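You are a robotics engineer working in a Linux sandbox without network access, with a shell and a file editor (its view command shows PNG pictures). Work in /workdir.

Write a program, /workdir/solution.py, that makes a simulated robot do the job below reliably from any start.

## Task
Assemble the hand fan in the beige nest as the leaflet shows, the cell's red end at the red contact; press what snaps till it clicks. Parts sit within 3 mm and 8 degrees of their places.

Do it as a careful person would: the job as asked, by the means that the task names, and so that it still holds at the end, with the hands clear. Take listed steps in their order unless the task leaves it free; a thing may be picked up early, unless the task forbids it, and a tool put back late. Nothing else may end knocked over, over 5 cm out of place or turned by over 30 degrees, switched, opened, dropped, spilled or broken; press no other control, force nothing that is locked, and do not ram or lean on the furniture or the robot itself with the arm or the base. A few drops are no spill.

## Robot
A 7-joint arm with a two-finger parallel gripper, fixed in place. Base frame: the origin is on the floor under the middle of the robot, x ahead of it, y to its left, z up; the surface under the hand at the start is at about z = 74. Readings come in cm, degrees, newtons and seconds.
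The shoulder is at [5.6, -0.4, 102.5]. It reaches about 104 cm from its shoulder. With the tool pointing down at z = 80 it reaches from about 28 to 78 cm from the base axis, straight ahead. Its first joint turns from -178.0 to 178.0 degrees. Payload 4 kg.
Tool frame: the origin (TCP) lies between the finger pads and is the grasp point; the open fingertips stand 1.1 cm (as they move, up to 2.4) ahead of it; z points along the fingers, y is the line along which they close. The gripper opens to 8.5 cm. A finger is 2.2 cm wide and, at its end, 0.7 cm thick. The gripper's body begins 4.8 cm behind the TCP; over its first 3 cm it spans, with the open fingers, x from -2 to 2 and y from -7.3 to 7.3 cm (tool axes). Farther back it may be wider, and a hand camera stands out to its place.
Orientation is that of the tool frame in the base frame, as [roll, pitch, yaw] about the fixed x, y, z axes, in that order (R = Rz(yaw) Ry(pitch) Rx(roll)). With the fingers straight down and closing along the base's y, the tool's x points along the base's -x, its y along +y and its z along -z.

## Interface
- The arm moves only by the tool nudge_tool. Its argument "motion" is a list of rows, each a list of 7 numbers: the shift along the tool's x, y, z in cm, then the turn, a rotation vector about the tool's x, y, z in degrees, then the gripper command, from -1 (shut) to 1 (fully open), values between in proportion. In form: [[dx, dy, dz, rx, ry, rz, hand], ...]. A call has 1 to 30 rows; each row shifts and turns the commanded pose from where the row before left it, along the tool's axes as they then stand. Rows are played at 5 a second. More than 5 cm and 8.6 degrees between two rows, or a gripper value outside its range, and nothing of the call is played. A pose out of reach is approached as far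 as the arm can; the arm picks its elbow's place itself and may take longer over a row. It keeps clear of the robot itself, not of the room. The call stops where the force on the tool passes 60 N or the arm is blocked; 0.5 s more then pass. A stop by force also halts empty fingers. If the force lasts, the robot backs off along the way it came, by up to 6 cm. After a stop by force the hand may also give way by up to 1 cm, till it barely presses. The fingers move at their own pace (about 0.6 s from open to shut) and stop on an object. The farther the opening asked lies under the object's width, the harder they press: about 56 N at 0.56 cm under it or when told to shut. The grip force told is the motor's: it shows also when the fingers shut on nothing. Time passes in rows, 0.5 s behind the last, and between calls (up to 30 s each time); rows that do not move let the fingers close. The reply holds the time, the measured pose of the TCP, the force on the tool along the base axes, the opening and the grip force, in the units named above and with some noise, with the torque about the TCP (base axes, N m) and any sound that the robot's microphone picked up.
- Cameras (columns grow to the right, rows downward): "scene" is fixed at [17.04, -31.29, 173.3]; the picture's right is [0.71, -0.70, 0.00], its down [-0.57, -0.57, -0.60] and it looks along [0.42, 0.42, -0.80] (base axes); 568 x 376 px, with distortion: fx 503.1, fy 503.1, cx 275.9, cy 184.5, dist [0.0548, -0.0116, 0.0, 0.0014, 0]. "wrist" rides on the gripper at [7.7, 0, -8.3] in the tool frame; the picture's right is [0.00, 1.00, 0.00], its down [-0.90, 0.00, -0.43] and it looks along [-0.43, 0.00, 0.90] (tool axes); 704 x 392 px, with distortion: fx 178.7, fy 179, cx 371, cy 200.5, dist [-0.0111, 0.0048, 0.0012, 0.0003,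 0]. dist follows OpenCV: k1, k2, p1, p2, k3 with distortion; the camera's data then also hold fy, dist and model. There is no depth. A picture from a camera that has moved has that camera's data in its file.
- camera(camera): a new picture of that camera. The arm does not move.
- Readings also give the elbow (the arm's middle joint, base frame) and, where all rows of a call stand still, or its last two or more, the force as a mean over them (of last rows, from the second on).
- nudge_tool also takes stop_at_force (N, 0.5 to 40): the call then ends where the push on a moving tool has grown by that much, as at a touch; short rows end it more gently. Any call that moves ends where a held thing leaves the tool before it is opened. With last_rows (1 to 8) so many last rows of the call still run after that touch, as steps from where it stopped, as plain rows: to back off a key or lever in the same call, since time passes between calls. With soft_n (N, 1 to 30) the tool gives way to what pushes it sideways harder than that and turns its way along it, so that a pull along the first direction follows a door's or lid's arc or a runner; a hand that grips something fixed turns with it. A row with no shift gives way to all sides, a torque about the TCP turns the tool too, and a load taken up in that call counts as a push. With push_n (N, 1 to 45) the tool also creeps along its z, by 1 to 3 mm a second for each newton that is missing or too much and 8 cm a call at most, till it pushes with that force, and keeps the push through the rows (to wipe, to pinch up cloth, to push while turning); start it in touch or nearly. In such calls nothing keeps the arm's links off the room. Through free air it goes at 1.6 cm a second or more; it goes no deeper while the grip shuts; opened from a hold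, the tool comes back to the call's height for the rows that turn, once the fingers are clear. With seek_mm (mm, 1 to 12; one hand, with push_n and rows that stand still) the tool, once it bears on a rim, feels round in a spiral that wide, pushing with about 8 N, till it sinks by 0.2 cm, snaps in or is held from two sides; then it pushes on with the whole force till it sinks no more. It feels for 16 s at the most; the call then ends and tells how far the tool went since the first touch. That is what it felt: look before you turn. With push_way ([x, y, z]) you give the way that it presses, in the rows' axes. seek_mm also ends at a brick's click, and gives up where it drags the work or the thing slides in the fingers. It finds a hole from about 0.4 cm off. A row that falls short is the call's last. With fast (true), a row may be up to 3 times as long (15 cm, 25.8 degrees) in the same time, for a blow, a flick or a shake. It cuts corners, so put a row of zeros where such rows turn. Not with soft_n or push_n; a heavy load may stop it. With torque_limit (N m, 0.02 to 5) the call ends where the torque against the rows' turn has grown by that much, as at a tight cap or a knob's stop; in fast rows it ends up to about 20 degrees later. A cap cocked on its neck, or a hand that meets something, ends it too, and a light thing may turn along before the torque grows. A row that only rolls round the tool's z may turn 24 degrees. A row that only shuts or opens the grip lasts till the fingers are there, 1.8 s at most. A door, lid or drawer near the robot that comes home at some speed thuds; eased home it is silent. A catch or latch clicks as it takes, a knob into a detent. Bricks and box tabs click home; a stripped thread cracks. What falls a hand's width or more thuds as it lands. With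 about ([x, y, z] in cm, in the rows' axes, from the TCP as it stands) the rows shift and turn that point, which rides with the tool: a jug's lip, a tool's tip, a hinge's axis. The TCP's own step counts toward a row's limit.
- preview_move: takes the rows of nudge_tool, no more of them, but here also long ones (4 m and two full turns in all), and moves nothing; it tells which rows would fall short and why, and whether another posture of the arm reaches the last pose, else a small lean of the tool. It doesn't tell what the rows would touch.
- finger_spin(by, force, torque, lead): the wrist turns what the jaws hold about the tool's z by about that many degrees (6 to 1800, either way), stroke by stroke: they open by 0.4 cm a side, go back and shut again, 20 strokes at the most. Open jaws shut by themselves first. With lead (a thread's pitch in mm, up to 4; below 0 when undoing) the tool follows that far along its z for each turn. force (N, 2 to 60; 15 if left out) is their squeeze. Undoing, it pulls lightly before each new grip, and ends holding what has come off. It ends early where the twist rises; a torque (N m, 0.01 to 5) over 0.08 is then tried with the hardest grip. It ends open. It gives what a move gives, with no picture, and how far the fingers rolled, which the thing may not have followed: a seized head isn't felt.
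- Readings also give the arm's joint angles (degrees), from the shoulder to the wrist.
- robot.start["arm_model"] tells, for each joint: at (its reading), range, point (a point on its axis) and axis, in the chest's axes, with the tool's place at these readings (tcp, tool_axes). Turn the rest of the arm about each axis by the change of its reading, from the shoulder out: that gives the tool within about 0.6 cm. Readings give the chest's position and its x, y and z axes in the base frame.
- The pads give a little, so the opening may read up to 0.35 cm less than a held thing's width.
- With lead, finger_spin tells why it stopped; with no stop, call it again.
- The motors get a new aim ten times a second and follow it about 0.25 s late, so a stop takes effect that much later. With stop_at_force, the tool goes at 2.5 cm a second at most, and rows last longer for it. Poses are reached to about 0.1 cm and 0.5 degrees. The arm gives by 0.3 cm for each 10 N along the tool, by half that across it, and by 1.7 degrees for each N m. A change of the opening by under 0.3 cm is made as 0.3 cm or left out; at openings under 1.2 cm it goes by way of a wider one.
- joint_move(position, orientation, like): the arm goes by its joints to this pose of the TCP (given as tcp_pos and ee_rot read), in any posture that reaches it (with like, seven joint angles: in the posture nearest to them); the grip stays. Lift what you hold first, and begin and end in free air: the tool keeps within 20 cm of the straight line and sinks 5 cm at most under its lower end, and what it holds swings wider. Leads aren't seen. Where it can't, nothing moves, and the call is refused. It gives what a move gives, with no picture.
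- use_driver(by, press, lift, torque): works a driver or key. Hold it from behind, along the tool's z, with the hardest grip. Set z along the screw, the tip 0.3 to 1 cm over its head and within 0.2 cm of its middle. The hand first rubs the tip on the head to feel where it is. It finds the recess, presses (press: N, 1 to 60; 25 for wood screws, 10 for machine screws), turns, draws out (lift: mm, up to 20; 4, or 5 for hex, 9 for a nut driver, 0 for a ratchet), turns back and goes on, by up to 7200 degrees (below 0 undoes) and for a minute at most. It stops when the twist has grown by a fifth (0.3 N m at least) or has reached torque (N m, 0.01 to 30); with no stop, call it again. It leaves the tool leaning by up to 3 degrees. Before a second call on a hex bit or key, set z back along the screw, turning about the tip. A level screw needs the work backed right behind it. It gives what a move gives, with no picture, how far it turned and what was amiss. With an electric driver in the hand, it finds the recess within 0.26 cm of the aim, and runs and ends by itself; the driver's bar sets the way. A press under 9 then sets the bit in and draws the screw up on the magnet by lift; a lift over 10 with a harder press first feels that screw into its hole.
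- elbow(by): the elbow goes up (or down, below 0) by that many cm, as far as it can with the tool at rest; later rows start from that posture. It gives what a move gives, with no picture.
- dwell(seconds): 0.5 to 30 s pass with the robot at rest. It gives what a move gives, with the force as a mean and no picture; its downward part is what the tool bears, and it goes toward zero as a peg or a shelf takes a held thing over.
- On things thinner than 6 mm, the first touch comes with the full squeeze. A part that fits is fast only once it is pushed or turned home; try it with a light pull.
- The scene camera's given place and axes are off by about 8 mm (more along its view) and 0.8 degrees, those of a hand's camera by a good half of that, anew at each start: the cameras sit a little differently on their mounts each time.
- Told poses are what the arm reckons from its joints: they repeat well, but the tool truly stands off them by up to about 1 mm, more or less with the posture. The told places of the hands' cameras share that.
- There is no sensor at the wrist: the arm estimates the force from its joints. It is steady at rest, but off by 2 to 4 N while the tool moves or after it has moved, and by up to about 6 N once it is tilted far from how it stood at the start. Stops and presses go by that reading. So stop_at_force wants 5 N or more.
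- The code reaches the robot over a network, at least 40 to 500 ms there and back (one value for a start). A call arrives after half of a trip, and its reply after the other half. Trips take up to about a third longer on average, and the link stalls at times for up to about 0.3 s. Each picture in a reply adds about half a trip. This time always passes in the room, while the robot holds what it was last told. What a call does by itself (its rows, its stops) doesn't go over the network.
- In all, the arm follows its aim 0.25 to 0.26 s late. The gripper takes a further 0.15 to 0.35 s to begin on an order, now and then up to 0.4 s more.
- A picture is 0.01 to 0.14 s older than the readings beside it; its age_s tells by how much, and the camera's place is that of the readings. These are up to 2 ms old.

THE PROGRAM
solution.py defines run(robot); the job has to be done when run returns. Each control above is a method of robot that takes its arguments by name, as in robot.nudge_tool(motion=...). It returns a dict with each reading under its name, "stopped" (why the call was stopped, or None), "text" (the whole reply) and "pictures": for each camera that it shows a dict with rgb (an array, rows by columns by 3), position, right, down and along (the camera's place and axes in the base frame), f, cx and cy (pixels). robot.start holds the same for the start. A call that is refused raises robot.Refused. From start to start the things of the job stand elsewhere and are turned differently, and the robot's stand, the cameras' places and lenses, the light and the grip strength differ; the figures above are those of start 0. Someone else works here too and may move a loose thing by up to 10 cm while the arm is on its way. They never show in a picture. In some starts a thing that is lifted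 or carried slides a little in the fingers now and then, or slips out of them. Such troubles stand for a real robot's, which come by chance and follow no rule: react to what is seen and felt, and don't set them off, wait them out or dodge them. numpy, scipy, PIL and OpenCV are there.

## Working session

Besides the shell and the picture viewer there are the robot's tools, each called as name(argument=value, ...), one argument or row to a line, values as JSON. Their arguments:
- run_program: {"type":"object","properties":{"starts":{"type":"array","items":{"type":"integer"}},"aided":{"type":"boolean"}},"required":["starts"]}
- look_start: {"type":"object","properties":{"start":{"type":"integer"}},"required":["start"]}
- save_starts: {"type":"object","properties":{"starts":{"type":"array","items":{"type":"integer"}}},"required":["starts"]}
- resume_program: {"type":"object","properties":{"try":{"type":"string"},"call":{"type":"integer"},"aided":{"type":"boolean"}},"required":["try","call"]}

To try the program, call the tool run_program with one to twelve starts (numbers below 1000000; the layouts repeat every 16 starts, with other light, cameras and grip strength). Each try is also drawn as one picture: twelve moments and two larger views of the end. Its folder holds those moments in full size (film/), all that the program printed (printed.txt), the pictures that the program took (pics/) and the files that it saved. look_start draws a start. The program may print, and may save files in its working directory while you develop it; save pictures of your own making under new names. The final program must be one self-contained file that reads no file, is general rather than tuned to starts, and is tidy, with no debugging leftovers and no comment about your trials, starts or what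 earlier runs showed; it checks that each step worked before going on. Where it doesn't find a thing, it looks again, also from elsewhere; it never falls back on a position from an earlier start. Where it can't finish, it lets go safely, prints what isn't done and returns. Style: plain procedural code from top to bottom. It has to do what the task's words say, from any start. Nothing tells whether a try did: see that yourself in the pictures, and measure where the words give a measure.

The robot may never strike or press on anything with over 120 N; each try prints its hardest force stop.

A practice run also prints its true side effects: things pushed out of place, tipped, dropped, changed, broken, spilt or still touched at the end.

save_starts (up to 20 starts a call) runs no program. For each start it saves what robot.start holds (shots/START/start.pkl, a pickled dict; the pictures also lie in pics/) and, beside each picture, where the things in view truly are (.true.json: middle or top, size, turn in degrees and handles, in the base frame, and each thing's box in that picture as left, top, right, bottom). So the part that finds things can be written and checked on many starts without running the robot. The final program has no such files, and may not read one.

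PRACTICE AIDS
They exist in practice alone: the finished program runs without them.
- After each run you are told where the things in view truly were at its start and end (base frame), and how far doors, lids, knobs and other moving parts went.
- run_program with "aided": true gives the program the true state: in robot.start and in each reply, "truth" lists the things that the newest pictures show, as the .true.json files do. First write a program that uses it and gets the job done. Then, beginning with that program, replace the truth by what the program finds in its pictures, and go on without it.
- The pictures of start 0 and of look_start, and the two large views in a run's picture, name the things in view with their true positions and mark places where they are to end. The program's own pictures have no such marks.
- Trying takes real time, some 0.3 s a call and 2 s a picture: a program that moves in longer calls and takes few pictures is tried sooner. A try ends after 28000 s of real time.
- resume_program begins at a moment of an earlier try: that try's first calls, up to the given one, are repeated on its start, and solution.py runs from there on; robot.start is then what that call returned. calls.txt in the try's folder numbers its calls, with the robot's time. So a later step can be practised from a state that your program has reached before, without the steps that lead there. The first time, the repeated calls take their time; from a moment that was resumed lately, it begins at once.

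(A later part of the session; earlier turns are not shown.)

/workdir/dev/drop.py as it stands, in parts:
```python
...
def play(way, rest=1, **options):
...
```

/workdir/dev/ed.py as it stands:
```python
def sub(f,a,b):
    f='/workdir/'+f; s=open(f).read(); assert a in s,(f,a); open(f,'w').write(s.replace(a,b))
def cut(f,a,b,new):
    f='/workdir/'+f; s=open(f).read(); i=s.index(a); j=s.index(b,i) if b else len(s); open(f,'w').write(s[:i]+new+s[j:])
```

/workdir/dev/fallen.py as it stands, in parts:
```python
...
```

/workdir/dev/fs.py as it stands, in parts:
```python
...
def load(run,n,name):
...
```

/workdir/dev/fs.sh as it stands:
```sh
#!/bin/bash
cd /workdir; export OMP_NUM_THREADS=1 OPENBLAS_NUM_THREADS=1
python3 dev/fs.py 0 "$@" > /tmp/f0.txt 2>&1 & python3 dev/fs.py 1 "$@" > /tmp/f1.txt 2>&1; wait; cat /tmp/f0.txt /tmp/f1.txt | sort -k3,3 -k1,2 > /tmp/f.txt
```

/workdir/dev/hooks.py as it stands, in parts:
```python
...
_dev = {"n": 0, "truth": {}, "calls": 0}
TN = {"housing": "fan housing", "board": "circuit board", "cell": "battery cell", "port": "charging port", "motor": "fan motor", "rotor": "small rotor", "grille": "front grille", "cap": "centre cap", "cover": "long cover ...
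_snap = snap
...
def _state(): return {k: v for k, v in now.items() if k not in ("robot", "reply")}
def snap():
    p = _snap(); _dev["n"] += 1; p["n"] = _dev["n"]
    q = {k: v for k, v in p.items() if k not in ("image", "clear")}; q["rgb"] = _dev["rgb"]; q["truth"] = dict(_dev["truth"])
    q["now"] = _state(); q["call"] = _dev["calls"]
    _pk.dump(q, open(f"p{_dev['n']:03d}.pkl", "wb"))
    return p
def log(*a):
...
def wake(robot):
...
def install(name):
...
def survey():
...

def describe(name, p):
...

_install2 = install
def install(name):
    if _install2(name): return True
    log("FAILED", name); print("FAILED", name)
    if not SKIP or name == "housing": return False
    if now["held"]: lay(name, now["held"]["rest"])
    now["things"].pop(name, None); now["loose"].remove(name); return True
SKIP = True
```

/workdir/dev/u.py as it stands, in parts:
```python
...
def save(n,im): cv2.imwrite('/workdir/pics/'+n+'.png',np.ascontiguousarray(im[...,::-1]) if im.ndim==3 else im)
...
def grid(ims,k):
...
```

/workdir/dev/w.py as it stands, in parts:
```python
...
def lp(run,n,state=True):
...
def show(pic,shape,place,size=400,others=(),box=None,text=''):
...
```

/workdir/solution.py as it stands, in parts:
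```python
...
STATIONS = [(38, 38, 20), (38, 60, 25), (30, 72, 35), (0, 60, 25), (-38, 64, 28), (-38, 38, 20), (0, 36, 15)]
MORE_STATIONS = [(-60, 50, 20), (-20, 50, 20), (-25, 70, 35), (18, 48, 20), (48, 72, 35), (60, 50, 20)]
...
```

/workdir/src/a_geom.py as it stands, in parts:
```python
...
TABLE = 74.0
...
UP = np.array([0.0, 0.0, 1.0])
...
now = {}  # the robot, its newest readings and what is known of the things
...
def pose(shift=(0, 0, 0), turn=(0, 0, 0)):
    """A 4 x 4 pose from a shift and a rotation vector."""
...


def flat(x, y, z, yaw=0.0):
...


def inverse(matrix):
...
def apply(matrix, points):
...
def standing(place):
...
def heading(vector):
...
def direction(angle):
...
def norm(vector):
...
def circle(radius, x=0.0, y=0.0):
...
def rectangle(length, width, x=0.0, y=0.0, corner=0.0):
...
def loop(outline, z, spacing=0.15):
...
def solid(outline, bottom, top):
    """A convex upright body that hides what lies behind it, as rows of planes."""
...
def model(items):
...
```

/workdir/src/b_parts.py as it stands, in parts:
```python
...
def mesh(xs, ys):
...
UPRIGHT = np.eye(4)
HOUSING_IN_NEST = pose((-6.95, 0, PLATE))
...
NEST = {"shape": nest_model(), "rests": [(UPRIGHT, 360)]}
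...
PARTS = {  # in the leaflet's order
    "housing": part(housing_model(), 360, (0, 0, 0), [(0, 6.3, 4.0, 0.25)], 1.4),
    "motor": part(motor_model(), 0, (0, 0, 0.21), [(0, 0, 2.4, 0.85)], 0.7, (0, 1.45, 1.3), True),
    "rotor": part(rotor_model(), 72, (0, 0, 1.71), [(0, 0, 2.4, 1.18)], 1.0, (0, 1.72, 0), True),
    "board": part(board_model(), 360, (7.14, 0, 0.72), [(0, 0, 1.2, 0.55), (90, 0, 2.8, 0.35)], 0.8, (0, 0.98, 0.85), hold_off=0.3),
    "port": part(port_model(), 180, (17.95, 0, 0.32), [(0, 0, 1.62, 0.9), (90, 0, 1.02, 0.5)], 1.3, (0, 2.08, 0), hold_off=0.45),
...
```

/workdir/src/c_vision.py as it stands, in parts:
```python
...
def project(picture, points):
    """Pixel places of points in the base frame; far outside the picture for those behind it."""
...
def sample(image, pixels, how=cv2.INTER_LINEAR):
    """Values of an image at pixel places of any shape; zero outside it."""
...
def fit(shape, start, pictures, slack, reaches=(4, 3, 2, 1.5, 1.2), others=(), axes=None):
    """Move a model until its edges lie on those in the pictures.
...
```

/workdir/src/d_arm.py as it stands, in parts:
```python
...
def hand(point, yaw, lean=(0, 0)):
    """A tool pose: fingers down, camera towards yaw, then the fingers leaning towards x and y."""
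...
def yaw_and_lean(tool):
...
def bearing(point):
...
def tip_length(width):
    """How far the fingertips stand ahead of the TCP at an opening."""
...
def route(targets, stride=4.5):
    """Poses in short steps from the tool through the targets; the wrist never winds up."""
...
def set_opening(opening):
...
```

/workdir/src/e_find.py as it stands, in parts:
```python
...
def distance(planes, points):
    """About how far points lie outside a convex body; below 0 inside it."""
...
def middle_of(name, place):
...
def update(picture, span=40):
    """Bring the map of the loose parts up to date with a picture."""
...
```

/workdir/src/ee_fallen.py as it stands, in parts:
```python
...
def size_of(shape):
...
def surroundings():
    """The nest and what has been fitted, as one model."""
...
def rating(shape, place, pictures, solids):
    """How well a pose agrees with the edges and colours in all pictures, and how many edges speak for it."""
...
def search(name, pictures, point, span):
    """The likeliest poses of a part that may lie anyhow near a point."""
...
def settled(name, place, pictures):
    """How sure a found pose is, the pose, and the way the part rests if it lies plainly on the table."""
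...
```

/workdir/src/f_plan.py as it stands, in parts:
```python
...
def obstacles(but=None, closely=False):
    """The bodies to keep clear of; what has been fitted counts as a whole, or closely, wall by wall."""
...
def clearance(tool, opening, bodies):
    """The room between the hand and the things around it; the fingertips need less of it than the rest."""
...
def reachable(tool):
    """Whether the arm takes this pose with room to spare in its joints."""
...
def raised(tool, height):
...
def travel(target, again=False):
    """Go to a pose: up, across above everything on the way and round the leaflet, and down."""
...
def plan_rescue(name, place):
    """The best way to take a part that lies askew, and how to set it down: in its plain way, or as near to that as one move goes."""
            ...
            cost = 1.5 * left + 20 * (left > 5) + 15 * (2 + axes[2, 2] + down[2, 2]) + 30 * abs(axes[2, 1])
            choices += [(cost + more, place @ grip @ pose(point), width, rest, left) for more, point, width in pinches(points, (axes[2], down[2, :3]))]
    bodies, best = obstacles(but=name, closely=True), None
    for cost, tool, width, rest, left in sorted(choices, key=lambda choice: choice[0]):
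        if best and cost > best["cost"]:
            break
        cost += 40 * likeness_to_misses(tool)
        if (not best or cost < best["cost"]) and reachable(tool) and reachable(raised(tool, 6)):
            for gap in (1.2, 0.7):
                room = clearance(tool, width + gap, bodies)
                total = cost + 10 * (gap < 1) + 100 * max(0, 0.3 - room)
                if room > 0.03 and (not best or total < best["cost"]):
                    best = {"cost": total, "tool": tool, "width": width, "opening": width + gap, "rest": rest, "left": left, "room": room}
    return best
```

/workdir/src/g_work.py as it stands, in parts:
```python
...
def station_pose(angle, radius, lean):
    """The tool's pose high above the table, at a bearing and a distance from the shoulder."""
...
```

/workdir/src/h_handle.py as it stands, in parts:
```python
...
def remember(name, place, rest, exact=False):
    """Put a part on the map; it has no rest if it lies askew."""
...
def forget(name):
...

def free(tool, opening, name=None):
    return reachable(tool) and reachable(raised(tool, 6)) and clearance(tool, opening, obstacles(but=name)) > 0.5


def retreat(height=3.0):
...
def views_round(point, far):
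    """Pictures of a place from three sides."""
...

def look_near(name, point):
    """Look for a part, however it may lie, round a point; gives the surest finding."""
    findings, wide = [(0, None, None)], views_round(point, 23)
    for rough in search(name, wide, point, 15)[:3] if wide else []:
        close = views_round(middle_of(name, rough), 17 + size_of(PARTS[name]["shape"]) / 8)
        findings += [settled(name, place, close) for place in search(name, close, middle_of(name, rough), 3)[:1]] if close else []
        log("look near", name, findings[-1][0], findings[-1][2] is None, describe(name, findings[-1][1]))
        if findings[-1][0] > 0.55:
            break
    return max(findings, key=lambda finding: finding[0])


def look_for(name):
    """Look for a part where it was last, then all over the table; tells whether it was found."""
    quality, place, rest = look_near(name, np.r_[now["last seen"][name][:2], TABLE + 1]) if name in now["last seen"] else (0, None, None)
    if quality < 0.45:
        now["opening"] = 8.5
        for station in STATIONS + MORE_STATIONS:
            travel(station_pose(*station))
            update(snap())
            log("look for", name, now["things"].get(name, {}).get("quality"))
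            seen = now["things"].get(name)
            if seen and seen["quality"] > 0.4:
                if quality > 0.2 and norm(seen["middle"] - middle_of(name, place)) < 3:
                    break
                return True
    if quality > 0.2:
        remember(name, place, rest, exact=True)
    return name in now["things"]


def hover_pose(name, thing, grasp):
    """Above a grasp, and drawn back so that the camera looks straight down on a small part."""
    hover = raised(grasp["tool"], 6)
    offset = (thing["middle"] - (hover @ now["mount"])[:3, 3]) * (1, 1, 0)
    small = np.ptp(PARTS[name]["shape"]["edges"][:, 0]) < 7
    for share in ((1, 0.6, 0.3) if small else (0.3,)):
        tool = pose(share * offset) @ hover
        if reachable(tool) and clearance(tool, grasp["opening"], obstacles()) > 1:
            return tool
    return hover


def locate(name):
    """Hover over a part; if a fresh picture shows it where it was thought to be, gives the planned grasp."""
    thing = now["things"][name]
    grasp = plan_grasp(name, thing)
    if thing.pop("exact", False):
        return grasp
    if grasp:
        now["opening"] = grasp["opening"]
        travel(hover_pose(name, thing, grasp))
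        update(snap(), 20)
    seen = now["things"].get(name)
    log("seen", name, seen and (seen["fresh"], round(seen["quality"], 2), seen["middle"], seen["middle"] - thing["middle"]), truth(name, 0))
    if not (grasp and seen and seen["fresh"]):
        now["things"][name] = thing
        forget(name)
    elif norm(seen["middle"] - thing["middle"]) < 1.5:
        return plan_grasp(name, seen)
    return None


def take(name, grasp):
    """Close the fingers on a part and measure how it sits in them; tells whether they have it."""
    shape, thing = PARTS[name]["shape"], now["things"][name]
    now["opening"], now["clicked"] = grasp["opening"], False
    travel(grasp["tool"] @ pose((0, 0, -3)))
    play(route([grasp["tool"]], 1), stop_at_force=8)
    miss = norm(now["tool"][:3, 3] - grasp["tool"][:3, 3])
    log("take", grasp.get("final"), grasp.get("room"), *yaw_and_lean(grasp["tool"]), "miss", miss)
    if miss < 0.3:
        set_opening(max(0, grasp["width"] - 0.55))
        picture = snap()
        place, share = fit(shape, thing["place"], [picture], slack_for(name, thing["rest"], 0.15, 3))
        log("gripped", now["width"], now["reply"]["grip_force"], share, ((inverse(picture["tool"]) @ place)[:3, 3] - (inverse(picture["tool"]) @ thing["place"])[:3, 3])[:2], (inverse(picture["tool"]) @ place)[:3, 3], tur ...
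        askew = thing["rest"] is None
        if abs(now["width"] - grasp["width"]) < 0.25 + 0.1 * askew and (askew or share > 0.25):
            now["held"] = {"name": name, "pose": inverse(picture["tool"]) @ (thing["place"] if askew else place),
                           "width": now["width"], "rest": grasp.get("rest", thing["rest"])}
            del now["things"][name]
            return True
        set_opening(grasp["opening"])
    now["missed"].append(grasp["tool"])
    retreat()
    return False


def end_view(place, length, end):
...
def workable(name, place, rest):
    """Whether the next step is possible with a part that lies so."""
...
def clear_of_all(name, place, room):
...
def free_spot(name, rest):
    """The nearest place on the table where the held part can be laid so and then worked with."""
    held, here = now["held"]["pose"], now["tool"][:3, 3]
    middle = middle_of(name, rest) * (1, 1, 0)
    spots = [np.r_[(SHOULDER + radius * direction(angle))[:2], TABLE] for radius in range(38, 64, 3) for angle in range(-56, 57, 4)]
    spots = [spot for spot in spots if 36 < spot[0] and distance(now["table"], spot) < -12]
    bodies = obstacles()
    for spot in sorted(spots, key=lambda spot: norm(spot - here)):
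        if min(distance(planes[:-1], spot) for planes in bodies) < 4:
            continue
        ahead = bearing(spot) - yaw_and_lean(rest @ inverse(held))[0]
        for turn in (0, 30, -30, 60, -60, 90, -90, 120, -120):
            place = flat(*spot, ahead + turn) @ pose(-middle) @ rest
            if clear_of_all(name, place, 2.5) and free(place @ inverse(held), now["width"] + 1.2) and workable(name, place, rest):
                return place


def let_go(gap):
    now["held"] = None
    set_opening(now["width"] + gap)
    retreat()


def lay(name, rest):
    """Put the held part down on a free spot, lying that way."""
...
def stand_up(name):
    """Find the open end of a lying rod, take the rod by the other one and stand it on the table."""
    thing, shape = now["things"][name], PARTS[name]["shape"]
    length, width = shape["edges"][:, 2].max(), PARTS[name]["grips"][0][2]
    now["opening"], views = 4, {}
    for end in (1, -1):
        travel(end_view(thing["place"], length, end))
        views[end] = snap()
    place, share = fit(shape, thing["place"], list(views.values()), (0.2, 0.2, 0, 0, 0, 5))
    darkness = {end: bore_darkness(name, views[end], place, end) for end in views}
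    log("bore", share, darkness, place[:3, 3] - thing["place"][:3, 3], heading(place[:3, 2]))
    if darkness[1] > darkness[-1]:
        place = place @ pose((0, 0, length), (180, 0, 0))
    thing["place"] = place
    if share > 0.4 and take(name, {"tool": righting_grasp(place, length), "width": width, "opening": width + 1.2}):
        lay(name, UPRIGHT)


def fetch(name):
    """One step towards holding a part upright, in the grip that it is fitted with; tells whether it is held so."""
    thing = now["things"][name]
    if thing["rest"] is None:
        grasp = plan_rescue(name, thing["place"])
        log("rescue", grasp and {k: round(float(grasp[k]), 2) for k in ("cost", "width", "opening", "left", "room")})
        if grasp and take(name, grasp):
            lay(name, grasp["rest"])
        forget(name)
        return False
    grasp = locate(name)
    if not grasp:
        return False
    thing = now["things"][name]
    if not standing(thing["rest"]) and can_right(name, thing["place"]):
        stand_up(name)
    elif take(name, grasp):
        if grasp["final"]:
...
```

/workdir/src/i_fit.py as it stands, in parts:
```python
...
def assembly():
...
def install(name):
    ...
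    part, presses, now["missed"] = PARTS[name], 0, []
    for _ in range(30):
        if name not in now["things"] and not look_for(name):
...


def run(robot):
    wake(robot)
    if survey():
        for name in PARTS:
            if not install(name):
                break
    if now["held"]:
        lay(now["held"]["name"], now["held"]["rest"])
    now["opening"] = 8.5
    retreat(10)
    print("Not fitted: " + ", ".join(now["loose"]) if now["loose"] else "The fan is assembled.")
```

View /workdir/pics/t.png

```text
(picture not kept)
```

```bash
cd /workdir; grep -n "without_the_known\|def unwind\|table_edge\|likeness_to_misses" src/*.py | cut -c1-140; ls runs | tail -3
```

```text
src/ee_fallen.py:12:def without_the_known(picture):
src/f_plan.py:67:def unwind():
src/f_plan.py:101:def likeness_to_misses(tool):
src/f_plan.py:148:                total = cost + 10 * (gap < 1) + 300 * max(0, 0.3 - room) + 25 * likeness_to_misses(tool)
src/f_plan.py:201:        cost += 40 * likeness_to_misses(tool)
src/g_work.py:49:def table_edge(pictures, way):
src/g_work.py:80:    left, near, right = (table_edge(pictures + views, direction(angle)) for angle in (90, 180, 270))
src/h_handle.py:36:                pictures.append(without_the_known(snap()))
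019_start25
019_start26
019_start27
```

```bash
cd /workdir && cat > /tmp/e.py <<'E'
exec(open('dev/ed.py').read())
cut('src/h_handle.py','def look_near(','def hover_pose(','''def look_near(name, point):
    """Look for a part, however it may lie, round a point; gives the surest finding."""
    shape, findings, wide = PARTS[name]["shape"], [(0, None, None)], views_round(point, 23)
    for rough in search(name, wide, point, 15)[:3] if wide else []:
        if findings[-1][0] > 0.6 or rating(shape, rough, wide, surroundings()["solids"])[0] < 0.2:
            break
        close = views_round(middle_of(name, rough), 17 + size_of(shape) / 8)
        findings += [settled(name, place, close) for place in search(name, close, middle_of(name, rough), 3)[:1]] if close else []
        log("look near", name, findings[-1][0], findings[-1][2] is None, describe(name, findings[-1][1]))
    return max(findings, key=lambda finding: finding[0])


def look_for(name):
    """Look for a part where it was last, then all over the table; tells whether it was found."""
    last = now["last seen"].get(name)
    best = (0, None, None) if last is None else look_near(name, np.r_[last[:2], TABLE + 1])
    sure = min(0.5 + 0.03 * len(now["missed"]), 0.6)
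    if best[0] < sure:
        now["opening"] = 8.5
        for station in sorted(STATIONS + MORE_STATIONS, key=lambda station: abs(station[0] - bearing(now["tool"][:3, 3]))):
            travel(station_pose(*station))
            update(snap())
            log("look for", name, now["things"].get(name, {}).get("quality"))
            seen = now["things"].get(name)
            if seen and seen["quality"] > 0.4:
                if best[0] < 0.25 or norm(seen["middle"] - middle_of(name, best[1])) > 3:
                    return True
                sure = 0.25
                break
    points = [now["nest"][:3, 3] + (x, y, 1) for x, y in mesh((-14, 10), (0, -22, 22, -42, 42))]
    for point in sorted(points, key=lambda point: 0 if last is None else norm(point - last)):
        if best[0] < sure:
            now["things"].pop(name, None)
            best = max(best, look_near(name, point), key=lambda finding: finding[0])
    if best[0] > 0.25:
        remember(name, *best[1:], exact=True)
    return name in now["things"]


''')
sub('src/h_handle.py','''    now["missed"].append(grasp["tool"])
    retreat()
''','''    now["missed"].append(grasp["tool"])
    if len(now["missed"]) % 2 == 0:
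        forget(name)
    retreat()
''')
cut('src/h_handle.py','''    bodies = obstacles()
    for spot in sorted(spots''','def let_go(','''    spots = [spot for spot in spots if min(distance(planes[:-1], spot) for planes in obstacles()) > 4]
    for choosy in (True, False):
        for spot in sorted(spots, key=lambda spot: norm(spot - here)):
            ahead = bearing(spot) - yaw_and_lean(rest @ inverse(held))[0]
            for turn in (0, 30, -30, 60, -60, 90, -90, 120, -120):
                place = flat(*spot, ahead + turn) @ pose(-middle) @ rest
                if clear_of_all(name, place, 2.5) and free(place @ inverse(held), now["width"] + 1.2, room=0.3 * choosy):
                    if not choosy or workable(name, place, rest):
                        return place
    return flat(*spots[0], bearing(spots[0]) - yaw_and_lean(rest @ inverse(held))[0]) @ pose(-middle) @ rest


''')
sub('src/h_handle.py','''def free(tool, opening, name=None):
    return reachable(tool) and reachable(raised(tool, 6)) and clearance(tool, opening, obstacles(but=name)) > 0.5''','''def free(tool, opening, name=None, room=0.5):
    return reachable(tool) and reachable(raised(tool, 6)) and clearance(tool, opening, obstacles(but=name)) > room''')
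sub('src/h_handle.py','room=0.3 * choosy','room=0.5 * choosy')
sub('src/h_handle.py','def fetch(name):','''def drag(name):
    """With the shut fingertips on its top, draw a part away from what keeps the fingers from getting round it."""
    points = apply(now["things"][name]["place"], PARTS[name]["shape"]["edges"][:, :3])
    top = points[points[:, 2] > points[:, 2].max() - 0.2].mean(axis=0)
    bodies = obstacles(but=name, closely=True)

    def room(shift):
        return min(distance(planes, top + shift - 0.2 * UP) for planes in bodies if distance(planes, np.r_[top[:2] + shift[:2], top[2] - 0.6]) < 6)

    walls = [planes for planes in bodies if distance(planes, top) < 12 and distance(planes, np.r_[top[:2], points[:, 2].min() + 0.3]) < 12]
    ways = []
    for angle in range(0, 360, 20):
        for length in (1, 2, 3):
            shift = length * direction(angle)
            if min(distance(planes, points[points[:, 2] > points[:, 2].min() + 0.3] + shift).min() for planes in walls or bodies) < -0.1:
                break
            tools = [hand(top + tip_length(0) * UP, bearing(top) + turn) for turn in range(-90, 91, 15)]
            tool = max(tools, key=lambda tool: min(clearance(tool, 0, bodies), clearance(pose(shift) @ tool, 0, bodies), 0.5))
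            ways.append((clearance(pose(shift) @ tool, 3, bodies), tool, shift))
    return ways


def fetch(name):''')
E
python3 - <<'E'
s=open('/tmp/e.py').read()
i=s.index("sub('src/h_handle.py','def fetch(name):'")
open('/tmp/e.py','w').write(s[:i])
E
python3 /tmp/e.py && cat > /tmp/e2.py <<'E'
exec(open('dev/ed.py').read())
sub('src/f_plan.py','''            for gap in (1.2, 0.7):
                room = clearance(tool, width + gap, bodies)
                total = cost + 10 * (gap < 1) +''','''            for gap in (1.2, 0.7, 0.45):
                room = clearance(tool, width + gap, bodies)
                total = cost + 25 * (1.2 - gap) +''')
open('/workdir/src/f_plan.py','a').write('''def plan_drag(name, place):
    """Where the shut fingertips can bear on a hemmed-in part, and the shift that takes it farthest from the walls round it."""
    points = apply(place, PARTS[name]["shape"]["edges"][:, :3])
    top, bottom = points[points[:, 2] > points[:, 2].max() - 0.2].mean(axis=0), points[:, 2].min()
    sides = points[points[:, 2] > bottom + 0.3]
    bodies = obstacles(but=name, closely=True)
    walls = [planes for planes in bodies if planes[planes[:, 2] > 0.99, 3].min(initial=300) > bottom + 0.4]
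    shifts = []
    for angle in range(0, 360, 15):
        for length in (1, 2, 3):
            room = min(distance(planes, sides + length * direction(angle)).min() for planes in walls)
            if room < 0:
                break
            shifts.append((room, length * direction(angle)))
    tools = [hand(top + tip_length(0) * UP, bearing(top) + turn, lean * direction(bearing(top))[:2])
             for lean in (0, 15, 30) for turn in sorted(range(-90, 91, 15), key=abs)]
    tools = [pose(top - apply(tool, (0, 0, tip_length(0)))) @ tool for tool in tools]
    for _, shift in sorted(shifts, key=lambda entry: -entry[0]):
        for tool in tools:
            if reachable(tool) and min(clearance(end, 0, bodies) for end in (tool, pose(shift) @ tool)) > 0.05:
                return tool, shift
    return None


''')
cut('src/h_handle.py','def fetch(name):','    grasp = locate(name)','''def drag(name):
    """Draw a part that the fingers cannot get round a little way into the open."""
    plan = plan_drag(name, now["things"][name]["place"])
    log("!! drag", plan and plan[1])
    if plan:
        tool, shift = plan
        travel(raised(tool, 4))
        set_opening(0)
        play(route([raised(tool, 1), raised(tool, -0.6)], 0.4), stop_at_force=5)
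        play(route([pose(shift) @ now["tool"]], 0.3), push_n=5, soft_n=12)
        retreat()


def fetch(name):
    """One step towards holding a part upright, in the grip that it is fitted with; tells whether it is held so."""
    thing = now["things"][name]
    if thing["rest"] is None:
        grasp = plan_rescue(name, thing["place"])
        log("rescue", grasp and {k: round(float(grasp[k]), 2) for k in ("cost", "width", "opening", "left", "room")})
        if not grasp or len(now["missed"]) % 4 == 3:
            now["missed"].append(thing["place"])
            drag(name)
        elif take(name, grasp):
            lay(name, grasp["rest"])
        forget(name)
        return False
''')
sub('src/h_handle.py','''    thing = now["things"][name]
    if not standing(thing["rest"]) and can_right''','''    thing = now["things"][name]
    if grasp["room"] < 0:
        thing["rest"] = None
    elif not standing(thing["rest"]) and can_right''')
sub('src/i_fit.py','''        lay(name, UPRIGHT)
        forget(name)
''','''        lay(name, UPRIGHT)
''')
sub('src/i_fit.py','for _ in range(30):','for _ in range(24):')
cut('src/i_fit.py','def run(robot):',None,'''def run(robot):
    wake(robot)
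    try:
        if survey():
            for name in PARTS:
                if not install(name):
                    break
    except robot.Refused as refusal:
        print("The robot refused a move:", refusal)
    if now["held"]:
        lay(now["held"]["name"], now["held"]["rest"])
    retreat(10)
    print("Not fitted: " + ", ".join(now["loose"]) if now["loose"] else "The fan is assembled.")
''')
# dev: give up on a part after many pictures
sub('dev/hooks.py','''def snap():
    p = _snap()''','''class _Enough(Exception): pass
def snap():
    if _dev["n"] > _dev.get("limit", 1e9): raise _Enough()
    p = _snap()''')
sub('dev/hooks.py','''    if _install2(name): return True
''','''    _dev["limit"] = _dev["n"] + LIMIT
    try:
        if _install2(name): return True
    except _Enough: pass
    _dev["limit"] = 1e9
''')
sub('dev/hooks.py','SKIP = True','SKIP = False\nLIMIT = 70')
E
python3 /tmp/e2.py; tail -c 300 src/f_plan.py | head -3; ./mk.sh dev/hooks.py; cat > /tmp/a.py <<'E'
__name__='x'; exec(open('/workdir/dev/fs.py').read())
for run,n,name in (('019_start26',655,'port'),):
    W,C=load(run,n,name); c=np.array(W[-1]['truth'][TN[name]]['centre']); f=search(name,C,c,3)[0]; now['missed']=[]
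    t=time.time(); r=plan_rescue(name,f); print(r and {k:r[k] for k in ('cost','width','opening','left','room')},time.time()-t)
    t=time.time(); d=plan_drag(name,f); print(d and (yaw_and_lean(d[0]),d[1]@now['housing'][:3,:3]),time.time()-t)
E
python3 /tmp/a.py
```

```text
tip_length(0)))) @ tool for tool in tools]
    for _, shift in sorted(shifts, key=lambda entry: -entry[0]):
        for tool in tools:
{'cost': np.float64(68.12666656469793), 'width': np.float64(1.6200000000000006), 'opening': np.float64(2.8200000000000003), 'left': np.float64(0.0), 'room': np.float64(0.03348265751445467)} 0.17676377296447754
None 7.049276828765869
```

```bash
cd /workdir && cat > /tmp/a.py <<'E'
__name__='x'; exec(open('/workdir/dev/fs.py').read())
ims=[]
for n in (653,654,655):
    p=lp('019_start26',n); H=now['housing']; c=project(p,apply(H,(13.5,-1,0.8))); k=5
    M=np.array([[k,0,280-k*c[0]],[0,k,280-k*c[1]]]); im=cv2.warpAffine(p['rgb'],M,(560,560),flags=cv2.INTER_CUBIC)
    for x in (10,11,15,16):
        for y in (-1.8,1.8):
            for z,col in ((1.0,(0,255,0)),(1.5,(255,0,0))):
                q=M@[*project(p,apply(H,(x,y,z))),1]; cv2.circle(im,(int(q[0]),int(q[1])),2,col,-1)
    ims.append(im)
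save('t',grid(ims,3))
E
python3 /tmp/a.py
```

```text
(no output)
```

View /workdir/pics/t.png

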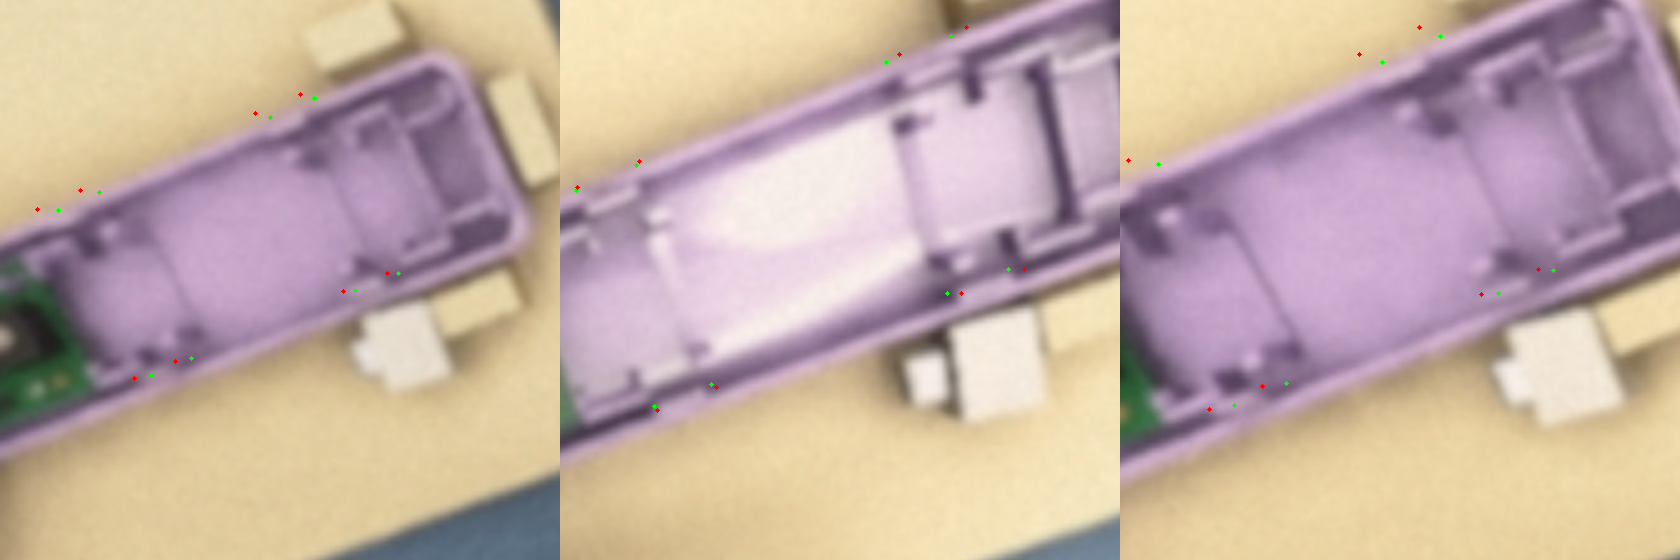

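```bash
cd /workdir && cat > /tmp/a.py <<'E'
__name__='x'; exec(open('/workdir/dev/fs.py').read())
for n in (84,300,600,640,645,653,654,655):
    p=lp('019_start26',n); H=now['housing']; off=inverse(now['nest']@HOUSING_IN_NEST)@H
    pl,sh=fit(NEST['shape'],now['nest'],[p],(.5,.5,0,0,0,2),(6,4,3,2,1.2)); o2=inverse(now['nest'])@pl
    print(n,off[:2,3],heading(off[:3,0]).round(2),'nest refit',o2[:2,3],heading(o2[:3,0]).round(2),sh.round(2))
E
python3 /tmp/a.py; grep -a "SEATED\|=====" runs/019_start26/log.txt | head -12 | cut -c1-170
```

```text
84 [ 0.025 -0.047] 0.43 nest refit [ 0.088 -0.005] -0.01 0.55
300 [ 0.025 -0.047] 0.43 nest refit [0.012 0.026] 0.0 0.59
600 [ 0.139 -0.064] 0.32 nest refit [-0.053 -0.025] 0.05 0.55
640 [ 0.1   -0.053] 0.5 nest refit [-0.134 -0.027] 0.04 0.77
645 [0.125 0.01 ] 0.4 nest refit [ 0.074 -0.097] -0.1 1.0
653 [0.125 0.01 ] 0.4 nest refit [ 0.03  -0.042] -0.18 0.6
654 [0.125 0.01 ] 0.4 nest refit [ 0.031 -0.037] -0.17 0.49
655 [0.125 0.01 ] 0.4 nest refit [ 0.024 -0.039] -0.03 0.53
[c30 p13] ===== housing
[c241 p83] SEATED housing 0.7 0 [0. 0.] 0.0 housing [ 0.025 -0.047] 0.43 TRUE [ 7.06 -0.12] foot 0.0 yaw -90.0 tilt 0
[c241 p83] ===== motor
[c1190 p491] ===== rotor
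[c1711 p637] ===== board
[c1743 p644] SEATED board 0.63 0 [0.025 0.039] -2.18 housing [0.125 0.01 ] 0.4 TRUE [-0.   -0.05] foot -0.0 yaw -90.0 tilt 0
[c1743 p644] ===== port
[c2156 p768] ===== black contact
[c2310 p798] ===== red contact
[c3264 p1064] ===== cell
[c3302 p1075] SEATED cell 0.56 0 [-0.08   0.197] 1.64 housing [-0.236  0.307] 0.06 TRUE [-0.06 -0.45] foot -0.4 yaw -90.0 tilt 51
[c3347 p1088] SEATED cell 0.46 0 [-0.154  0.234] -0.46 housing [-0.139  0.273] 0.27 TRUE [ 0.05 -0.55] foot -0.2 yaw -90.0 tilt 77
```

```bash
cd /workdir && cat > /tmp/a.py <<'E'
__name__='x'; exec(open('/workdir/dev/fs.py').read())
ims=[]
for n in (83,643,644,653,654,655):
    p=lp('019_start26',n); sh=PARTS['housing']['shape']
    pl,s=fit(sh,now['housing'],[p],(.3,.3,0,0,0,2),(4,3,2,1.2)); off=inverse(now['nest']@HOUSING_IN_NEST)@pl
    print(n,off[:2,3],heading(off[:3,0]).round(2),'tail',apply(off,(17,0,0))[1].round(2),s.round(2))
    if n in (83,644,655): ims.append(show(p,sh,pl,520))
save('t',grid(ims,3))
E
python3 /tmp/a.py
```

```text
83 [ 0.026 -0.048] 0.42 tail 0.08 0.7
643 [ 0.122 -0.035] 0.61 tail 0.15 0.45
644 [0.123 0.022] 0.25 tail 0.1 0.56
653 [ 0.116 -0.097] 0.06 tail -0.08 0.66
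654 [ 0.14  -0.107] 0.35 tail -0.0 0.6
655 [ 0.067 -0.105] -0.03 tail -0.11 0.57
```

View /workdir/pics/t.png

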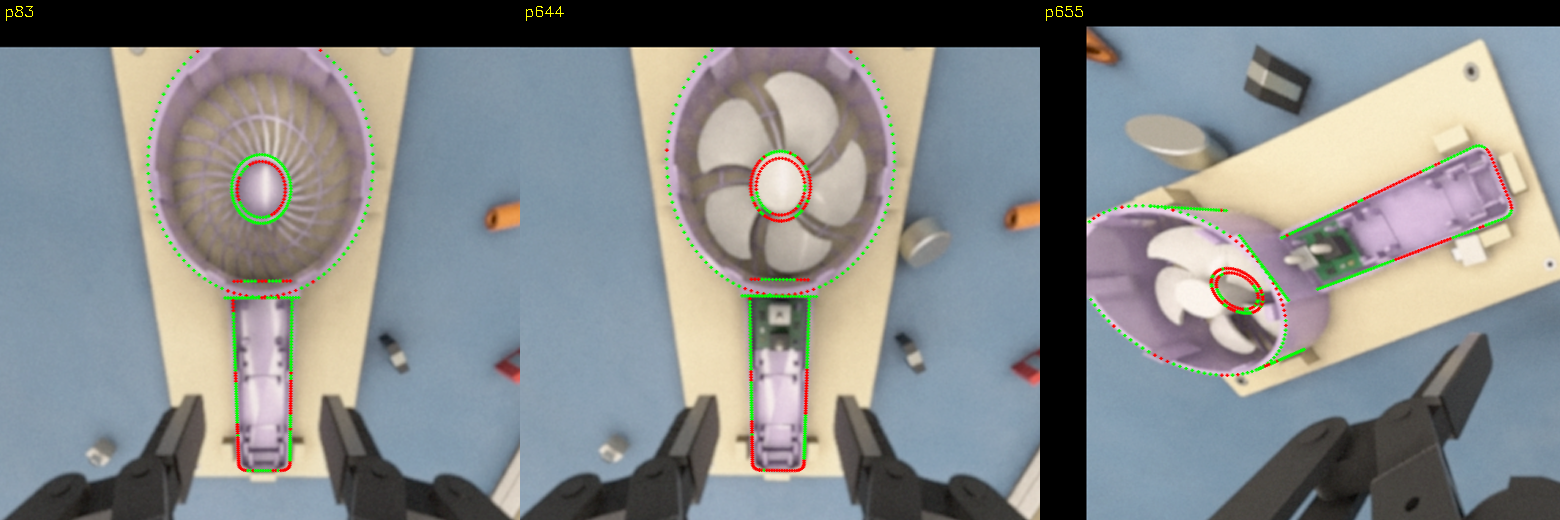

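```bash
cd /workdir && cat > dev/hf.py <<'E'
exec(open('/workdir/dev/fallen.py').read())
def tinted(p):
    logs=np.log(p['image']+12); return {**p,'image':(logs-logs.mean(axis=2,keepdims=True))*400}
handle=rectangle(14.6,3.99,11.67,corner=0.6)
RIM=model(loop(circle(5),2.63,0.3)+loop(handle[np.r_[0:4,6,9,12:16]],1.02,0.2)+solid(circle(4.9),0,2.6))
def pics(run,what):
    for l in open(f'/workdir/runs/{run}/log.txt'):
        if '=====' in l: part=l.split('===== ')[1].strip()
        m=re.match(r'\[c\d+ p(\d+)\] +(held|SEATED)',l)
        if m and part in what: yield int(m[1]),m[2],part
if __name__=='__main__':
  for run in sys.argv[1:]:
    A=[];B=[];S=[]
    for n,k,part in pics(run,('housing','board','port','black contact','red contact','cell')):
        if part=='housing' and k=='held': continue
        p=lp(run,n); H0=now['nest']@HOUSING_IN_NEST
        others=[(PARTS[part]['shape']['solids'],p['tool']@now['held']['pose'])] if now['held'] else []
        a=fit(assembly(),now['housing'],[p],(0.05,0.05,0,0,0,0.3),(2,1.5,1.2),others)[0] if now['fitted'] else fit(PARTS['housing']['shape'],H0,[p],(.2,.2,0,0,0,3))[0]
        b,s=fit(RIM,H0,[tinted(p)],(.15,.15,0,0,0,.7),(4,3,2,1.5,1.2),others)
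        f=lambda x:np.r_[apply(inverse(H0)@x,(7,0,0))[:2]-(7,0),apply(inverse(H0)@x,(17,0,0))[1]]
        A.append(f(a));B.append(f(b));S.append(s)
    A,B=np.array(A),np.array(B); np.set_printoptions(precision=2,suppress=True,linewidth=200)
    print(run,'old',A.mean(0),A.std(0),'tint',B.mean(0),B.std(0),'share',np.mean(S).round(2)); print('   tail old ',A[:12,2]); print('   tail tint',B[:12,2])
E
python3 dev/hf.py 017_start17 017_start19 017_start21 016_start18 019_start26 019_start27 019_start22
```

```text
017_start17 old [0.12 0.07 0.1 ] [0.03 0.03 0.02] tint [ 0.1  -0.1  -0.13] [0.06 0.09 0.18] share 0.64
   tail old  [0.09 0.12 0.08 0.14 0.11 0.09 0.13 0.08 0.08 0.05 0.08 0.09]
   tail tint [ 0.16 -0.03 -0.11 -0.09 -0.05 -0.04 -0.04 -0.08 -0.57 -0.14 -0.4  -0.11]
017_start19 old [ 0.12  0.04 -0.02] [0.04 0.02 0.05] tint [ 0.13 -0.12 -0.15] [0.07 0.12 0.18] share 0.57
   tail old  [ 0.05  0.01  0.04  0.01  0.   -0.   -0.08 -0.07 -0.1  -0.02 -0.07]
   tail tint [-0.06  0.09 -0.05 -0.08 -0.07 -0.03 -0.16 -0.42 -0.18 -0.56 -0.17]
017_start21 old [0.04 0.09 0.11] [0.03 0.03 0.05] tint [ 0.06 -0.11 -0.14] [0.06 0.06 0.12] share 0.56
   tail old  [0.02 0.02 0.06 0.12 0.15 0.15 0.16 0.14 0.14 0.13 0.14]
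   tail tint [-0.13 -0.11 -0.08 -0.09 -0.08 -0.06 -0.06 -0.39 -0.11 -0.38 -0.1 ]
016_start18 old [ 0.04  0.03 -0.08] [0.02 0.03 0.05] tint [ 0.04 -0.09 -0.14] [0.04 0.09 0.16] share 0.62
   tail old  [ 0.02 -0.02 -0.02 -0.03 -0.06 -0.09 -0.11 -0.15 -0.13 -0.13 -0.08 -0.13]
   tail tint [-0.07  0.06 -0.05 -0.05 -0.04 -0.07 -0.08 -0.16 -0.46 -0.15 -0.47 -0.16]
019_start26 old [-0.09  0.26  0.43] [0.14 0.1  0.19] tint [ 0.08 -0.04 -0.09] [0.1  0.12 0.19] share 0.31
   tail old  [0.08 0.12 0.14 0.06 0.04 0.04 0.02 0.04 0.09 0.23 0.34 0.34]
   tail tint [-0.1  -0.21 -0.09 -0.26 -0.13 -0.02  0.18  0.24  0.15 -0.04  0.15  0.02]
019_start27 old [ 0.05  0.02 -0.12] [0.03 0.02 0.07] tint [ 0.05 -0.02 -0.04] [0.05 0.07 0.09] share 0.64
   tail old  [-0.02 -0.02 -0.07 -0.13 -0.16 -0.15 -0.22 -0.14]
   tail tint [-0.1  -0.07  0.03  0.11 -0.13 -0.1   0.05 -0.11]
019_start22 old [ 0.09 -0.02  0.03] [0.05 0.01 0.04] tint [ 0.13 -0.06 -0.03] [0.09 0.15 0.18] share 0.59
   tail old  [ 0.03 -0.01 -0.07 -0.01  0.    0.09  0.06  0.07  0.06  0.04  0.06]
   tail tint [ 0.15 -0.03  0.07 -0.11 -0.13 -0.13  0.14 -0.45  0.16  0.12 -0.15]
```

```bash
cd /workdir && cat > dev/he.py <<'E'
import re,sys,glob,numpy as np
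np.set_printoptions(precision=2,suppress=True,linewidth=200)
def nums(t): return [float(x) for x in re.findall(r'-?\d+\.?\d*(?:e-?\d+)?',t)]
for d in sorted(sum([glob.glob(f'/workdir/runs/{a}*') for a in sys.argv[1:]],[])):
    E={};off=None
    for l in open(d+'/log.txt'):
        if '=====' in l: part=l.split('===== ')[1].strip()
        if '  held' in l and 'TRUE' in l and '(old)' not in l: off=np.array(nums(l.split('TRUE')[1])[:2])-nums(l.split('err')[1])[:2]
        if 'SEATED' in l and 'TRUE' in l and off is not None and part!='housing': E[part]=np.array(nums(l.split('TRUE')[1])[:2])-off
    print(d[-11:],'x',np.array([v[0] for v in E.values()]),'\n            y',np.array([v[1] for v in E.values()]))
print(list(E))
E
python3 dev/he.py 016_start18 017_start17 017_start19 017_start21 019_start27
```

```text
016_start18 x [-0.12 -0.08  0.05  0.03  0.01 -0.04  0.    0.    0.03 -0.04  0.03  0.04] 
            y [-0.1  -0.09  0.04  0.16  0.21  0.03  0.03  0.02  0.07  0.07 -0.07 -0.05]
017_start17 x [-0.05 -0.12 -0.03  0.02  0.   -0.03 -0.05 -0.07  0.06  0.03  0.01  0.02] 
            y [ 0.   -0.02  0.03 -0.05 -0.06 -0.11 -0.06 -0.06  0.1   0.05 -0.05  0.03]
017_start19 x [ 0.03 -0.11  0.1  -0.01  0.06  0.    0.04 -0.06 -0.02 -0.11 -0.06 -0.07] 
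            y [-0.04  0.05 -0.08  0.12 -0.02  0.02  0.08  0.2   0.02 -0.01 -0.02 -0.01]
017_start21 x [-0.01 -0.11 -0.14 -0.    0.02  0.02 -0.03 -0.07  0.04  0.06 -0.08 -0.11] 
            y [ 0.05 -0.01  0.04 -0.14 -0.01  0.    0.02 -0.01 -0.03 -0.08 -0.05 -0.08]
019_start27 x [ 0.15 -0.13 -0.08  0.1  -0.01  0.08  0.02 -0.01 -0.04  0.    0.05] 
            y [ 0.04  0.01  0.1   0.03 -0.02  0.08  0.02  0.05 -0.06 -0.12 -0.08]
['motor', 'rotor', 'board', 'port', 'black contact', 'cell', 'cover', 'key', 'knob', 'grille', 'cap']
```

```bash
cd /workdir && cat > /tmp/a.py <<'E'
__name__='x'; exec(open('/workdir/dev/hf.py').read())
ims=[]
for run,part in (('019_start26','housing'),('016_start18','port'),('017_start21','port')):
    n=[n for n,k,p in pics(run,(part,)) if k=='SEATED'][-1]; p=lp(run,n); H0=now['nest']@HOUSING_IN_NEST
    xs,ys=np.arange(4,21,1/40),np.arange(-3.6,3.6,1/40)
    G=apply(H0,np.dstack(np.meshgrid(xs,ys,1.0)).reshape(-1,3)).reshape(len(ys),len(xs),3)
    im=np.clip(sample(p['image'],project(p,G),cv2.INTER_CUBIC),0,255).astype(np.uint8)
    ti=np.clip(sample(tinted(p)['image'][...,2]*2+200,project(p,G),cv2.INTER_CUBIC),0,255).astype(np.uint8); ti=np.dstack([ti]*3)
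    for a in (im,ti):
        for y in (-2,2): a[int((y+3.6)*40),::12]=(255,0,0); a[int((y+3.6)*40),1::12]=(255,0,0)
        a[::12,int(14.97*40)]=(255,0,0)
    ims+=[im,ti]
save('t',grid(ims,2))
E
python3 /tmp/a.py
```

```text
(no output)
```

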